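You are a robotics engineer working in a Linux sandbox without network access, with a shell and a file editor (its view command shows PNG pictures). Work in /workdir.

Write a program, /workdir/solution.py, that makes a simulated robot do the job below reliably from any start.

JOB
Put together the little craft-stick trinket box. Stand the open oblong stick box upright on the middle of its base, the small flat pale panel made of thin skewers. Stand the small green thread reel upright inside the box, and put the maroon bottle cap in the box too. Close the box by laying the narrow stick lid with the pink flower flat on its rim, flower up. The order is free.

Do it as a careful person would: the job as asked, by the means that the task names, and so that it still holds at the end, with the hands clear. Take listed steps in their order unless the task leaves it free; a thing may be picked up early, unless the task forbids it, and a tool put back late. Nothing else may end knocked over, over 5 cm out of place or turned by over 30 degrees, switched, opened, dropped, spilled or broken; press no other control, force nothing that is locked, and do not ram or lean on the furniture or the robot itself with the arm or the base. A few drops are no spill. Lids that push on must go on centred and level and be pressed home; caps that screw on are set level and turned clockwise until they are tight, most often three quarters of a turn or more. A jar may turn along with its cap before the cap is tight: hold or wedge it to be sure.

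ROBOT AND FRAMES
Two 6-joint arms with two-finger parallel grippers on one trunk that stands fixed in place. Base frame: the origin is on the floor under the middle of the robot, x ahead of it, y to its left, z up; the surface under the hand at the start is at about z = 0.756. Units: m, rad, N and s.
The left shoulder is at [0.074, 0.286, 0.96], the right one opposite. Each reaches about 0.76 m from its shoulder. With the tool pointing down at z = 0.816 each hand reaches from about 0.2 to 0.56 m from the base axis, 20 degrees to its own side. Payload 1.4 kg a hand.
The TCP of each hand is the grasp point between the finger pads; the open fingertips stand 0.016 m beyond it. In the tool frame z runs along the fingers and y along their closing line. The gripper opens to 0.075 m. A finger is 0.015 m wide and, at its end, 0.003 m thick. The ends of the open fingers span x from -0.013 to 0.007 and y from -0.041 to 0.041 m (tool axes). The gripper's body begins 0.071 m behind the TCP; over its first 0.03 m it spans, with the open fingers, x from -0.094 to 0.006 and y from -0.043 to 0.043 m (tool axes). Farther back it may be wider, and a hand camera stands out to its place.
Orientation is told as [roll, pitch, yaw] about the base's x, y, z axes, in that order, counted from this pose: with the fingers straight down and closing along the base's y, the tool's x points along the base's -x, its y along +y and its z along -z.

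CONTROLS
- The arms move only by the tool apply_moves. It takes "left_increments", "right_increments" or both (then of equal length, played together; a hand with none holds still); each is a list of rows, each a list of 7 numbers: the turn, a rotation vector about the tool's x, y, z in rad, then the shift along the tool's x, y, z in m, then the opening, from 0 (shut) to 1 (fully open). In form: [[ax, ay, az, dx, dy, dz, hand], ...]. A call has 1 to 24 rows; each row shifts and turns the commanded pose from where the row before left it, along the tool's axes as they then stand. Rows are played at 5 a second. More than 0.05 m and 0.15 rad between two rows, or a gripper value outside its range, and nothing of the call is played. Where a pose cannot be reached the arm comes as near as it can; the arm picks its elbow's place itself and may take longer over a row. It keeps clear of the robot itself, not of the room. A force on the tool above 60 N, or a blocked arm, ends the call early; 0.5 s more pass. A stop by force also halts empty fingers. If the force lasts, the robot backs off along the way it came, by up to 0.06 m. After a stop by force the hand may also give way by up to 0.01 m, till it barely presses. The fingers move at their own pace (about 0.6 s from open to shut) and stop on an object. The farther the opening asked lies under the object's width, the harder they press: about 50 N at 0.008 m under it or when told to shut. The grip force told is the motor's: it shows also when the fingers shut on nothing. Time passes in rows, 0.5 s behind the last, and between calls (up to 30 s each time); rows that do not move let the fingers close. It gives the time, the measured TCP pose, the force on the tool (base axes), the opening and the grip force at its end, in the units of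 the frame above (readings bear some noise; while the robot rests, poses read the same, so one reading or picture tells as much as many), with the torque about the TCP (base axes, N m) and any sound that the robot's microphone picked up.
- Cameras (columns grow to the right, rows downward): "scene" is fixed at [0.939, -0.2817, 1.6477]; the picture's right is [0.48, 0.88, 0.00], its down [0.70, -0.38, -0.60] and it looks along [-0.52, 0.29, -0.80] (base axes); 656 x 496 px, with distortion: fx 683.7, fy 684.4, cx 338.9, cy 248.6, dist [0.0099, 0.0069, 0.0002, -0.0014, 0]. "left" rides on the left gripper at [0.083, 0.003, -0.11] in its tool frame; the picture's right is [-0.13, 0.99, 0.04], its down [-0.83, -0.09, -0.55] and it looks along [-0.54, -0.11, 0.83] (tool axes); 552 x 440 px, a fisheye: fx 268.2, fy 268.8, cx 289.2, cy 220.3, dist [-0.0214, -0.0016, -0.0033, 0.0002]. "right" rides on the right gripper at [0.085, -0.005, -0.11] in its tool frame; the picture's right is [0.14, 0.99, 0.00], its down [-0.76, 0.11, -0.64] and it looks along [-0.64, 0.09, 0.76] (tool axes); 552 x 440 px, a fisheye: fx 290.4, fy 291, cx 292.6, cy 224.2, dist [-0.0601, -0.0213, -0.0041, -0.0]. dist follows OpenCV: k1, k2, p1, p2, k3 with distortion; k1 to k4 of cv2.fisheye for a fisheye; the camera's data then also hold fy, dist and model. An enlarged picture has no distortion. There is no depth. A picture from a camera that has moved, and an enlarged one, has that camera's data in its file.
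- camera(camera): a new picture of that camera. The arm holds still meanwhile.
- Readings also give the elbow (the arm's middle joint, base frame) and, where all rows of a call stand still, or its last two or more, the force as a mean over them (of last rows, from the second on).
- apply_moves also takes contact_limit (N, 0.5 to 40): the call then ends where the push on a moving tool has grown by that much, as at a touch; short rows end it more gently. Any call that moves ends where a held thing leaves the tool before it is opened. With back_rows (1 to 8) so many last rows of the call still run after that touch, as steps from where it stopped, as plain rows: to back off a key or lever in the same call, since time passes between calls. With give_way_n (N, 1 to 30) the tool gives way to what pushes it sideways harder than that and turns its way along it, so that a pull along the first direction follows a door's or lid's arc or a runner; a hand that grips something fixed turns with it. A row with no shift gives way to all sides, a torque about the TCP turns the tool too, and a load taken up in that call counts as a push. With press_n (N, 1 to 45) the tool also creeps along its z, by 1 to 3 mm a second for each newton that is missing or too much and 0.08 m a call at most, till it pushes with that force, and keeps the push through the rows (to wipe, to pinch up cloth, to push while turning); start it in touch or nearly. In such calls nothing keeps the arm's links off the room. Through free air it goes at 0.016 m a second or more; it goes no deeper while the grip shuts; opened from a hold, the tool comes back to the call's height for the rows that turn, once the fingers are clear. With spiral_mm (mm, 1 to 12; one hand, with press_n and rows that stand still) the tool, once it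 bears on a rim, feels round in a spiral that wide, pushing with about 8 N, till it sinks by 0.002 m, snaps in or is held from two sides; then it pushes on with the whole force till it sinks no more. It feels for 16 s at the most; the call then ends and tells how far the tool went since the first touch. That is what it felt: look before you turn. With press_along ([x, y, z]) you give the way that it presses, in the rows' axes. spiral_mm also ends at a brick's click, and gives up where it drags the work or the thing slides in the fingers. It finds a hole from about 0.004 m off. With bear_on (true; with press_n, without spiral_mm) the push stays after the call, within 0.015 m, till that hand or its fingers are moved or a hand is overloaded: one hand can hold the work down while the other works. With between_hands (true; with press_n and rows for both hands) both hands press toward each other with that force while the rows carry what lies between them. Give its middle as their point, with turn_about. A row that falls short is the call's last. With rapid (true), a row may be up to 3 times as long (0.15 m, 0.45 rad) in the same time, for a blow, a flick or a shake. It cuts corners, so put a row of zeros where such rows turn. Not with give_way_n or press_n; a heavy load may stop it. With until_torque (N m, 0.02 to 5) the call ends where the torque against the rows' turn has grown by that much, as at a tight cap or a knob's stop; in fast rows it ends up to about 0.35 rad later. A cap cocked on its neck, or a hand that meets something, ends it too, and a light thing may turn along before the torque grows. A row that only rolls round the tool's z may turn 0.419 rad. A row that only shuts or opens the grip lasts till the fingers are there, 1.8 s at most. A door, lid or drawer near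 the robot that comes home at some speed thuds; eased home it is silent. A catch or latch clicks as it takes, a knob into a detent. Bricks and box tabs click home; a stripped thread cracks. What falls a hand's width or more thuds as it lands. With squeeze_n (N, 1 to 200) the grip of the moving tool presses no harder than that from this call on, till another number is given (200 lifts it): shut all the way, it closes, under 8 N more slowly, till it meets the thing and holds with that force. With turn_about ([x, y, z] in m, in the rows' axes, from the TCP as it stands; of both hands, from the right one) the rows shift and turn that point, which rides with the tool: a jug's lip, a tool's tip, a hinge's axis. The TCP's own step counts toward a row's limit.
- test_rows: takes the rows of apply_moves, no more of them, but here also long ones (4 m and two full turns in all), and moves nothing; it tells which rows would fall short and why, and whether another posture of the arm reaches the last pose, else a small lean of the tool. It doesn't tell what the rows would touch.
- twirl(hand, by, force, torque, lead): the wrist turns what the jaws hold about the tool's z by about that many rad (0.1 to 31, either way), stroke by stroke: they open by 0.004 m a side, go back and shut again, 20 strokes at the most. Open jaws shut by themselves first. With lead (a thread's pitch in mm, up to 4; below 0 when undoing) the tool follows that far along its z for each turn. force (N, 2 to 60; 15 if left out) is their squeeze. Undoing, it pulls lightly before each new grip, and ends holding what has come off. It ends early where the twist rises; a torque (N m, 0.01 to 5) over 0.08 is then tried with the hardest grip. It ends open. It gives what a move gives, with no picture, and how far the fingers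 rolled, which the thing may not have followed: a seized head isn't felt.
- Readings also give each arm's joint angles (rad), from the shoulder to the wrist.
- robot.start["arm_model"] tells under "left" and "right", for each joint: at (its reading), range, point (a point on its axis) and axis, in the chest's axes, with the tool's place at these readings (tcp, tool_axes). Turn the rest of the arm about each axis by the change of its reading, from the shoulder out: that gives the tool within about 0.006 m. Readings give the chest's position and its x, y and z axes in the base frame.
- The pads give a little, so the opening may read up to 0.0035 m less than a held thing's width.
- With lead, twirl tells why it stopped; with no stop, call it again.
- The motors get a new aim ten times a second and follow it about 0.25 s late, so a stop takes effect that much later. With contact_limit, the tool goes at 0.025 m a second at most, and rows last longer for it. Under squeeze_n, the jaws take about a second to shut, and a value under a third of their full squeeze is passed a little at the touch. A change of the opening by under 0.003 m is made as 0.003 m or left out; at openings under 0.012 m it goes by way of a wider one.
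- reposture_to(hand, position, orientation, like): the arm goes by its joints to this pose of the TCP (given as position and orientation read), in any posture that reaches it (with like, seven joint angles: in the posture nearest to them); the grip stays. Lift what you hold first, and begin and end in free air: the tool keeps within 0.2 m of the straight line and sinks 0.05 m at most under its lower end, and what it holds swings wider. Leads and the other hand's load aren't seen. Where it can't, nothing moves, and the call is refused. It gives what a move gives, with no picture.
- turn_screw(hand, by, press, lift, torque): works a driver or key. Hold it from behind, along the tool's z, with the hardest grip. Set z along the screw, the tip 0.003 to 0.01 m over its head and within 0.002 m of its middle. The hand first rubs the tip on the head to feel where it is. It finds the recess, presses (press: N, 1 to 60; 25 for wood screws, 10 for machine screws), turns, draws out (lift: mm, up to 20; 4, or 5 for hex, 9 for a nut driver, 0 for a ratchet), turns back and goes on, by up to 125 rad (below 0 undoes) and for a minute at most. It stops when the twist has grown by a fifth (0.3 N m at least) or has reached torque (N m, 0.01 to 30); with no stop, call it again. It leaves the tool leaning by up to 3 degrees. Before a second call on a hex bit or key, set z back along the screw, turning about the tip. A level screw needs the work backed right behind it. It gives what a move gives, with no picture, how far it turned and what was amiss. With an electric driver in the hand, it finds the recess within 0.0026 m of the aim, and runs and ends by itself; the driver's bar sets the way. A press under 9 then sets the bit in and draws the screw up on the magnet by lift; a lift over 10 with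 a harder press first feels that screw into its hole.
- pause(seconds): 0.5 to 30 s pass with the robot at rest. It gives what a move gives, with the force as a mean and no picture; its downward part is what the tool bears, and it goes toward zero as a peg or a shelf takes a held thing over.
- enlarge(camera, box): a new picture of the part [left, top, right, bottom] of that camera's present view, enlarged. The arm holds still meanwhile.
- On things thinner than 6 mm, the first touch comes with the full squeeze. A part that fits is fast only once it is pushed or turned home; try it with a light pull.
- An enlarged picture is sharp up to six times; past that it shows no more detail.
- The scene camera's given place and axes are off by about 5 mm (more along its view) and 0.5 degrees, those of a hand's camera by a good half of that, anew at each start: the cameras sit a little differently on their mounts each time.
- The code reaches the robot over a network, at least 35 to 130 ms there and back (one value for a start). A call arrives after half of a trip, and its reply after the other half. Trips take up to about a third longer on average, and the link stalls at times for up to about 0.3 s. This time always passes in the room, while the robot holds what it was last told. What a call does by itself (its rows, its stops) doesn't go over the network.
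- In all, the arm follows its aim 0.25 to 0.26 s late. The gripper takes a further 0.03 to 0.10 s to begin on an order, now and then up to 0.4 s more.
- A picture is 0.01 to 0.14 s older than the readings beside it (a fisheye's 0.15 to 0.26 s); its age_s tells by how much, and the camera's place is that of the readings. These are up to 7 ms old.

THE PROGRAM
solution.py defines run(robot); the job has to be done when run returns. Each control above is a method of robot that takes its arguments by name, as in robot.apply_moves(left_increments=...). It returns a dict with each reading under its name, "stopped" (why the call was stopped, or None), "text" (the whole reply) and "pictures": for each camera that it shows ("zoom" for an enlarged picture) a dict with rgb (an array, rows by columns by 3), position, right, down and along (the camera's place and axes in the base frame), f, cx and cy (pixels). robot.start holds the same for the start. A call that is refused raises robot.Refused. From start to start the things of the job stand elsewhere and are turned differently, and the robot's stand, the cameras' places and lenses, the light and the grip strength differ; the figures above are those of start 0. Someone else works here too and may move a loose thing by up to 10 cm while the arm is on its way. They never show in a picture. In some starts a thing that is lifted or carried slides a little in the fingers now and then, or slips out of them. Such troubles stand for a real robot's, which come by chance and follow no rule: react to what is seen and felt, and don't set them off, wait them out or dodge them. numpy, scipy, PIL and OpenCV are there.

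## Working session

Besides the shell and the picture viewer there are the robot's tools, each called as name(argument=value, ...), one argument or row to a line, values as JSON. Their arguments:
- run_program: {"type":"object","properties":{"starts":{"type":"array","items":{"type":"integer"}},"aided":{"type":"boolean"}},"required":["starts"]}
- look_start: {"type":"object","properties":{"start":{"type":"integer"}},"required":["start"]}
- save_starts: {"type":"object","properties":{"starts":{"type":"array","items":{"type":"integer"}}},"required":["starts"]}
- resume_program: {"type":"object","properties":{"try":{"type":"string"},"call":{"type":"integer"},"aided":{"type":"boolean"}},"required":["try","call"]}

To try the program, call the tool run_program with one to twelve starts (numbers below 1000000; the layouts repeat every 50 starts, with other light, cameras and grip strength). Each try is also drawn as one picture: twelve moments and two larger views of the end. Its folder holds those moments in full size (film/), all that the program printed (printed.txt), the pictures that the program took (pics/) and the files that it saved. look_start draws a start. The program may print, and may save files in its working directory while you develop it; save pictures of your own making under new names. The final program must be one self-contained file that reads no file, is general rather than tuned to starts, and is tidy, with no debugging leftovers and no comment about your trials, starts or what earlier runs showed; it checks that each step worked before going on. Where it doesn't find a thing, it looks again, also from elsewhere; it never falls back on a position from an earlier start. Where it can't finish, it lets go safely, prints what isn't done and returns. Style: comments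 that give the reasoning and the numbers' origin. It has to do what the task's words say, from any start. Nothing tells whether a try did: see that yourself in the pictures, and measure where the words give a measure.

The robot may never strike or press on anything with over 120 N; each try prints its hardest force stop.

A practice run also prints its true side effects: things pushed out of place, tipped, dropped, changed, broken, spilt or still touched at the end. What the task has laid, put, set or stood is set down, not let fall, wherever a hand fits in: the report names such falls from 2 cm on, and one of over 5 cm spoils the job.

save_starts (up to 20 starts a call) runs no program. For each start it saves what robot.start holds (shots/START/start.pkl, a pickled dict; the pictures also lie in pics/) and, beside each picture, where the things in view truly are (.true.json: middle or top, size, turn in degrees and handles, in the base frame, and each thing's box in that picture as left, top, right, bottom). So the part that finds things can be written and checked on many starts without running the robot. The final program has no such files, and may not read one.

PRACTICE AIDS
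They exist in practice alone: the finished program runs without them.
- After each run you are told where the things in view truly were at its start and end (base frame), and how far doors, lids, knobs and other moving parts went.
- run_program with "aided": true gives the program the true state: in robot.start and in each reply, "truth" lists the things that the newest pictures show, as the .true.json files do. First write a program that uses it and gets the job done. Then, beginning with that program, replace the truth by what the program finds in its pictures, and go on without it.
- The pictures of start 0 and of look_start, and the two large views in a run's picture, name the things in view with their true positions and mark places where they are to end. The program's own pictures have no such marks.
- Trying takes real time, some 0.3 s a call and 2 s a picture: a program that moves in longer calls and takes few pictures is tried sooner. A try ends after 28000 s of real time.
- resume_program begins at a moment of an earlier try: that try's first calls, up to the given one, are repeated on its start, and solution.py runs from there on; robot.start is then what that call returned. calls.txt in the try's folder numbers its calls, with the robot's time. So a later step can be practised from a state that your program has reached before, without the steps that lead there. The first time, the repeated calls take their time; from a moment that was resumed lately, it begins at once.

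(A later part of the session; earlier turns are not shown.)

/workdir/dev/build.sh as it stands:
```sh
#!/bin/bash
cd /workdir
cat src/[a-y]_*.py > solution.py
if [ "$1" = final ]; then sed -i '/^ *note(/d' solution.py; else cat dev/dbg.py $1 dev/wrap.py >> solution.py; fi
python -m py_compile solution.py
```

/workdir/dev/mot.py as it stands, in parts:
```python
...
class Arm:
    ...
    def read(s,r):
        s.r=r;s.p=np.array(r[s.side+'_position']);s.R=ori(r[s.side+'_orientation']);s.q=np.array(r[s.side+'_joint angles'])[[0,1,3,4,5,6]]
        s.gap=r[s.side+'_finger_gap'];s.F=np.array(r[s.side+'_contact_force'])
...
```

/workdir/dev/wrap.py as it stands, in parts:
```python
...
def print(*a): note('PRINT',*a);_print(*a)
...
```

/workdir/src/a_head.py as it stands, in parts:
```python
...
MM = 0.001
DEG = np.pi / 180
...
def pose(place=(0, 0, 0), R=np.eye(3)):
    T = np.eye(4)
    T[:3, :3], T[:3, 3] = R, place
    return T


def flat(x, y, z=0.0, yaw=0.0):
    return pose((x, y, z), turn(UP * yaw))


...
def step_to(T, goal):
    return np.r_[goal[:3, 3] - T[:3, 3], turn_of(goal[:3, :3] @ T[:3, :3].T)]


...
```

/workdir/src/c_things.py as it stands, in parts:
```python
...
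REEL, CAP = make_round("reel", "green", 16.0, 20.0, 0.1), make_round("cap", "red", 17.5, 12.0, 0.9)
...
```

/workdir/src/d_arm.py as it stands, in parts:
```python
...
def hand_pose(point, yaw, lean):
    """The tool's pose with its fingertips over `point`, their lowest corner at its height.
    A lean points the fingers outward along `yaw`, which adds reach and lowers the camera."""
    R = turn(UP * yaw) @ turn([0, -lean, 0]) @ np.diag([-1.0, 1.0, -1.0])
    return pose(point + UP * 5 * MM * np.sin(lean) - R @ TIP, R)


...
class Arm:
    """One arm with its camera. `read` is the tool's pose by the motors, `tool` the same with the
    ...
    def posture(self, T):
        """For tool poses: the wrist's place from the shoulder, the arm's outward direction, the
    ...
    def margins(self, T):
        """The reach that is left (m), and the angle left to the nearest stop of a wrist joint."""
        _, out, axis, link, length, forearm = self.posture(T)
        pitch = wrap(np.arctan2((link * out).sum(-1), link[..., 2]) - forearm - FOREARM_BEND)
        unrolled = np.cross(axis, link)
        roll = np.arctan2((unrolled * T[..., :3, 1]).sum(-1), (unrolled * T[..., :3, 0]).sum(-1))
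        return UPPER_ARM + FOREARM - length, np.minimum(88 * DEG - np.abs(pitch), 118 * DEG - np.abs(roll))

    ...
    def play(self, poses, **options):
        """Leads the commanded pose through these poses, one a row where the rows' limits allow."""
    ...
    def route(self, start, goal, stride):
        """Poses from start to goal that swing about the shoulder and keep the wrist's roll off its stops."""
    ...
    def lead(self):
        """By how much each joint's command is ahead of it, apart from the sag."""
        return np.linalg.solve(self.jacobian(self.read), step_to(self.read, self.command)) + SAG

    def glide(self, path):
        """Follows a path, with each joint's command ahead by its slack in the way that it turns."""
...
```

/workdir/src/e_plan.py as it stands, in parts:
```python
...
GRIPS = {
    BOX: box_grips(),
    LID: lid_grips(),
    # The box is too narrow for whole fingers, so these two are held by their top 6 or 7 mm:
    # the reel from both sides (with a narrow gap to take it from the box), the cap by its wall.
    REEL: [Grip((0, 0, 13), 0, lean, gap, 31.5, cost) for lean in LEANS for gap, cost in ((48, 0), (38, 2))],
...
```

```bash
cd /workdir; cut -c1-170 runs/016_start12/log.txt | awk -F'[[ ]' '$2>=306 && $2<=371' | grep -vE "  fit" | sed -E 's/ +/ /g; s/esttilt/et/; s/\| true//'
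```

```text
[306 312s] look box  [531.3 134.6 777. ] yaw -5 tilt 0 err [-5.6 3.7 -2.1] et 0.0
[306 312s] bias left [ 9.5 16.8 7.9] shift [3.8 4.9 5.4] False
[306 312s] seat cost 0.8 [-19.5 0. 9. ] 80
[308 317s] hold cap 3.7 True  [512. 139. 830.] yaw 20 tilt 6 err [0.6 3.6 1.5] et 2.1
[309 317s] look box  [531.3 134.6 777. ] yaw -5 tilt 0 err [-3. 2.3 -1.7] et 0.0
[310 317s] hold cap 3.7 True  [511. 139. 829.] yaw 20 tilt 6 err [1.7 3.8 2.2] et 2.6
[310 317s] miss [ 1.9 -4.2 -47.6 1.1 2.4 -2. ] press 6.3 stalls 0 lead [ -5. 34.9 -21.2 12.8 1.4 -8.8]
[312 318s] look box  [531.3 134.6 777. ] yaw -5 tilt 0 err [-2.9 2.1 -1.6] et 0.0
[313 318s] hold cap 3.7 True  [510. 135. 826.] yaw 19 tilt 4 err [0.8 4.2 0.6] et 0.3
[313 318s] miss [ 3.3 0.1 -42.1 0.2 -0.2 -0.2] press 3.1 stalls 0 lead [ -2.4 39.5 -43.7 18.8 0.2 3.9]
[315 319s] look box  [531.3 134.6 777. ] yaw -5 tilt 0 err [-1.6 4. -1.3] et 0.0
[316 319s] hold cap 3.7 True  [513. 134. 825.] yaw 18 tilt 4 err [1.6 5.9 0.4] et 1.1
[316 319s] miss [ 1. 1. -40.9 1. 0.5 0.2] press 1.5 stalls 0 lead [ 1.2 45.3 -61.1 36.6 0.3 1.5]
[318 321s] look box  [531.3 134.6 777. ] yaw -5 tilt 0 err [-2.6 2. -1.3] et 0.0
[319 321s] hold cap 3.7 True  [513. 137. 822.] yaw 19 tilt 3 err [0.6 3.4 0.4] et 0.5
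[319 321s] miss [ 0.8 -1.3 -37.8 0.5 0.1 0.1] press 3.3 stalls 0 lead [ -0.5 42. -48. 21.7 -2.9 -8. ]
[321 322s] look box  [531.3 134.6 777. ] yaw -5 tilt 0 err [-1.8 1.6 -1.1] et 0.0
[322 322s] hold cap 3.7 True  [512. 137. 817.] yaw 19 tilt 3 err [1.8 3.4 0.9] et 0.8
[322 322s] miss [ 1.7 -1.8 -33.2 0.7 0.4 0.5] press 3.8 stalls 0 lead [ -4.6 49.8 -60.7 35.2 -7.6 -12.4]
[324 323s] look box  [531.3 134.6 777. ] yaw -5 tilt 0 err [-2. 1.8 -1.2] et 0.0
[325 323s] hold cap 3.7 True  [513. 136. 817.] yaw 19 tilt 2 err [0.3 3.1 0.4] et 0.6
[325 323s] miss [ 1.7 -0.3 -32.7 0.5 0.2 0.2] press 2.4 stalls 0 lead [ -4.8 57.8 -83.1 43.3 -9.5 -10.5]
[327 325s] look box  [531.3 134.6 777. ] yaw -5 tilt 0 err [-1.4 1.7 -0.7] et 0.0
[328 325s] hold cap 3.7 True  [514. 135. 814.] yaw 19 tilt 2 err [ 1.6 2.9 -0.1] et 0.7
[328 325s] miss [ 0.2 1.3 -28.7 -0.6 0.3 0.7] press 4.3 stalls 0 lead [ -4.3 53.3 -66.9 33.8 -11.3 -7.9]
[330 326s] look box  [531.3 134.6 777. ] yaw -5 tilt 0 err [0.1 3.4 0.2] et 0.0
[331 326s] hold cap 3.7 True  [511. 134. 806.] yaw 19 tilt 3 err [ 2.7 6. -0.6] et 2.7
[331 326s] miss [ 3. -0.3 -19.3 2.4 -1.3 0.7] press -10.8 stalls 0 lead [ 5.2 19.7 -62.6 34.4 8.3 -7.1]
[333 327s] look box  [531.3 134.6 777. ] yaw -5 tilt 0 err [-1.4 1.9 -0.6] et 0.0
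[334 327s] hold cap 3.7 True  [517. 138. 810.] yaw 20 tilt 2 err [ 1.9 3.8 -0.3] et 1.3
[334 327s] miss [ -6.6 -2.6 -24.7 1.1 0.7 -0.1] press -1.9 stalls 0 lead [ -6.3 45.1 -75.7 45.1 -3.7 -12.4]
[337 328s] hold cap 3.7 False  [500. 138. 810.] yaw 20 tilt 1 err [ 1.4 4.7 -0.8] et 1.8
[337 328s] miss [ 12.3 -3.2 -23.3 -0.8 -1.6 -0. ] press -9.7 stalls 0 lead [ -3. 16.4 -52.4 30.3 -4.7 -5.5]
[340 330s] hold cap 3.7 True  [511. 133. 817.] yaw 20 tilt 2 err [ 1.6 5.8 -0.9] et 3.4
[340 330s] miss [ 1.6 1.6 -30.7 -3. 1.5 -0.4] press 1.7 stalls 0 lead [ 3.3 48.5 -67.9 28.2 -2.5 -2.3]
[343 331s] hold cap 3.7 True  [509. 134. 816.] yaw 20 tilt 2 err [ 2.5 5.3 -0.2] et 0.7
[343 331s] miss [ 3.9 -0.2 -30.2 -0.5 -0.5 -0.1] press 1.4 stalls 0 lead [ 5.9 45.7 -63.4 30.9 6.5 7.2]
[346 333s] hold cap 3.7 True  [518. 132. 813.] yaw 20 tilt 4 err [2.5 4.1 0.7] et 0.6
[346 333s] miss [ -4.6 2.8 -28.5 0.2 0.6 0.3] press 0.3 stalls 0 lead [ 5.8 38.6 -54.1 24.9 2.9 2.1]
[348 334s] look box  [522.3 135.6 777. ] yaw -5 tilt 0 err [0.5 4.3 0. ] et 0.0
[349 334s] hold cap 3.7 True  [510. 135. 809.] yaw 20 tilt 3 err [3.4 5.3 0.6] et 1.9
[349 334s] miss [ -5.3 1.5 -23.6 1.6 -1.1 0.7] press -8.3 stalls 0 lead [ 4.2 5.3 -39.9 21.9 -0. 1.2]
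[351 335s] look box  [522.3 135.6 777. ] yaw -5 tilt 0 err [-2. 1.8 -0.9] et 0.0
[352 335s] hold cap 3.7 True  [506. 141. 809.] yaw 20 tilt 3 err [1.9 1.9 0.8] et 1.0
[352 335s] miss [ -3.6 -2.4 -24.6 -1. 0.3 -0.1] press -5.5 stalls 0 lead [ -4.3 9.3 -28.6 17.6 -0.2 -8.2]
[354 336s] look box  [522.3 135.6 777. ] yaw -5 tilt 0 err [-1.5 0.4 -0.1] et 0.0
[355 336s] hold cap 3.7 True  [500. 138. 808.] yaw 20 tilt 4 err [2.4 1.7 1. ] et 1.2
[355 336s] miss [ 2.6 -1.5 -23.2 1.2 -0.3 -0.1] press -5.2 stalls 0 lead [ -3.9 6.9 -27.1 14.8 0.4 -9.4]
[357 337s] look box  [522.3 135.6 777. ] yaw -5 tilt 0 err [-1.2 1.4 -1.2] et 0.0
[358 337s] hold cap 3.7 True  [502. 136. 812.] yaw 20 tilt 4 err [2. 1.9 0.3] et 0.7
[358 337s] miss [ 1.1 2. -27.6 -0.4 0.5 0. ] press -1.6 stalls 0 lead [ -2.3 34. -51. 28.1 -4.3 -7.1]
[360 338s] look box  [521.3 135.6 777. ] yaw -5 tilt 0 err [-0.3 3.1 -1.3] et 0.0
[361 338s] hold cap 3.7 True  [499. 135. 802.] yaw 20 tilt 3 err [2.3 4.7 0.1] et 1.0
[361 338s] miss [ 5. 1.1 -17.4 0.8 -0.6 0.5] press 4.4 stalls 0 lead [ 5.6 37.3 -33. 17.8 3.1 2.3]
[363 340s] look box  [521.3 135.6 777. ] yaw -5 tilt 0 err [ 0. 4.1 -1.5] et 0.0
[364 340s] hold cap 3.7 True  [501. 138. 801.] yaw 20 tilt 3 err [ 2.5 4.3 -0.1] et 0.2
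[364 340s] miss [ -0.9 0.5 -16.4 -0.1 -0.2 0.4] press 2.1 stalls 0 lead [ 6.4 37.7 -43.6 18.2 -3.3 -6.5]
[366 341s] look box  [519.3 135.6 777. ] yaw -5 tilt 0 err [ 0.2 3.8 -0.7] et 0.0
[367 341s] hold cap 3.7 True  [498. 139. 793.] yaw 21 tilt 3 err [2.9 4.9 1.3] et 0.4
[367 341s] miss [-0.4 -1.3 -9. -0.4 0.1 -0.1] press -1.8 stalls 0 lead [ 5.9 -3.7 -13.4 5.4 -3.7 -6.4]
[369 342s] look box  [517.2 136.6 777. ] yaw -6 tilt 0 err [-0. 3.3 -0.9] et 0.0
[370 342s] hold cap 3.7 False  [496. 140. 786.] yaw 20 tilt 0 err [ 2.5 4.3 -0.7] et 0.1
[370 342s] miss [-0.5 -1.2 -0.2 -0. 0.1 -0.4] press -2.3 stalls 0 lead [ 5.1 19.2 -26.5 15.9 6.8 -5.5]
[370 342s] at seat [-0.5 -1.2 -0.2 -0. 0.1 -0.4]  [496. 140. 786.] yaw 20 tilt 0 err [ 2.5 4.3 -0.7] et 0.1
[371 344s] opened 10.9 of 10.700000000000001
```

```bash
cd /workdir; sed -n 305,318p runs/016_start12/calls.txt | cut -c1-260; python - <<'E'
import pickle,numpy as np
np.set_printoptions(precision=3,suppress=True,linewidth=200)
s=pickle.load(open('/workdir/shots/12/start.pkl','rb'))
for k,v in s['arm_model']['left'].items(): print(k,np.array(v).tolist())
E
ls runs/016_start12/film
```

```text
305 311.9 s camera
306 312.9 s enlarge
307 316.8 s apply_moves
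308 316.9 s enlarge
309 317.0 s enlarge
310 317.2 s enlarge
311 318.3 s apply_moves
312 318.4 s enlarge
313 318.6 s enlarge
314 319.4 s apply_moves
315 319.5 s enlarge
316 319.7 s enlarge
317 320.8 s apply_moves
318 320.9 s enlarge
at [0.42603, 0.07889, 0.0, 1.64113, 1.42175, 1.56818, 0.42551]
range [[-2.58309, 3.01942], [-1.53589, 2.05949], [0.0, 0.0], [0.03491, 3.05433], [-1.53589, 1.53589], [0.03491, 3.10669], [-2.05949, 2.05949]]
point [[0.06, 0.3, -0.0409], [0.0782, 0.2917, 0.0], [0.0782, 0.2917, 0.0], [0.0972, 0.2831, 0.2632], [0.3259, 0.1793, 0.2861], [0.3619, 0.163, 0.2121], [0.3258, 0.1792, 0.1768]]
axis [[0.0, 0.0, -1.0], [0.4133, 0.9106, 0.0], [0.0, 0.0, 0.0], [0.4133, 0.9106, 0.0], [0.4133, 0.9106, 0.0], [0.9106, -0.4133, -0.0003], [0.0013, 0.0023, 1.0]]
slides [False, False, False, False, False, False, False]
tcp [0.2817, 0.179, 0.0458]
tool_axes [[-1.0, 0.0005, 0.0013], [0.0005, 1.0, -0.0023], [-0.0013, -0.0023, -1.0]]
00_0s.png
01_56s.png
02_91s.png
03_151s.png
04_223s.png
05_294s.png
06_425s.png
07_486s.png
08_541s.png
09_609s.png
10_672s.png
11_770s.png
```

View /workdir/runs/016_start12/film.png

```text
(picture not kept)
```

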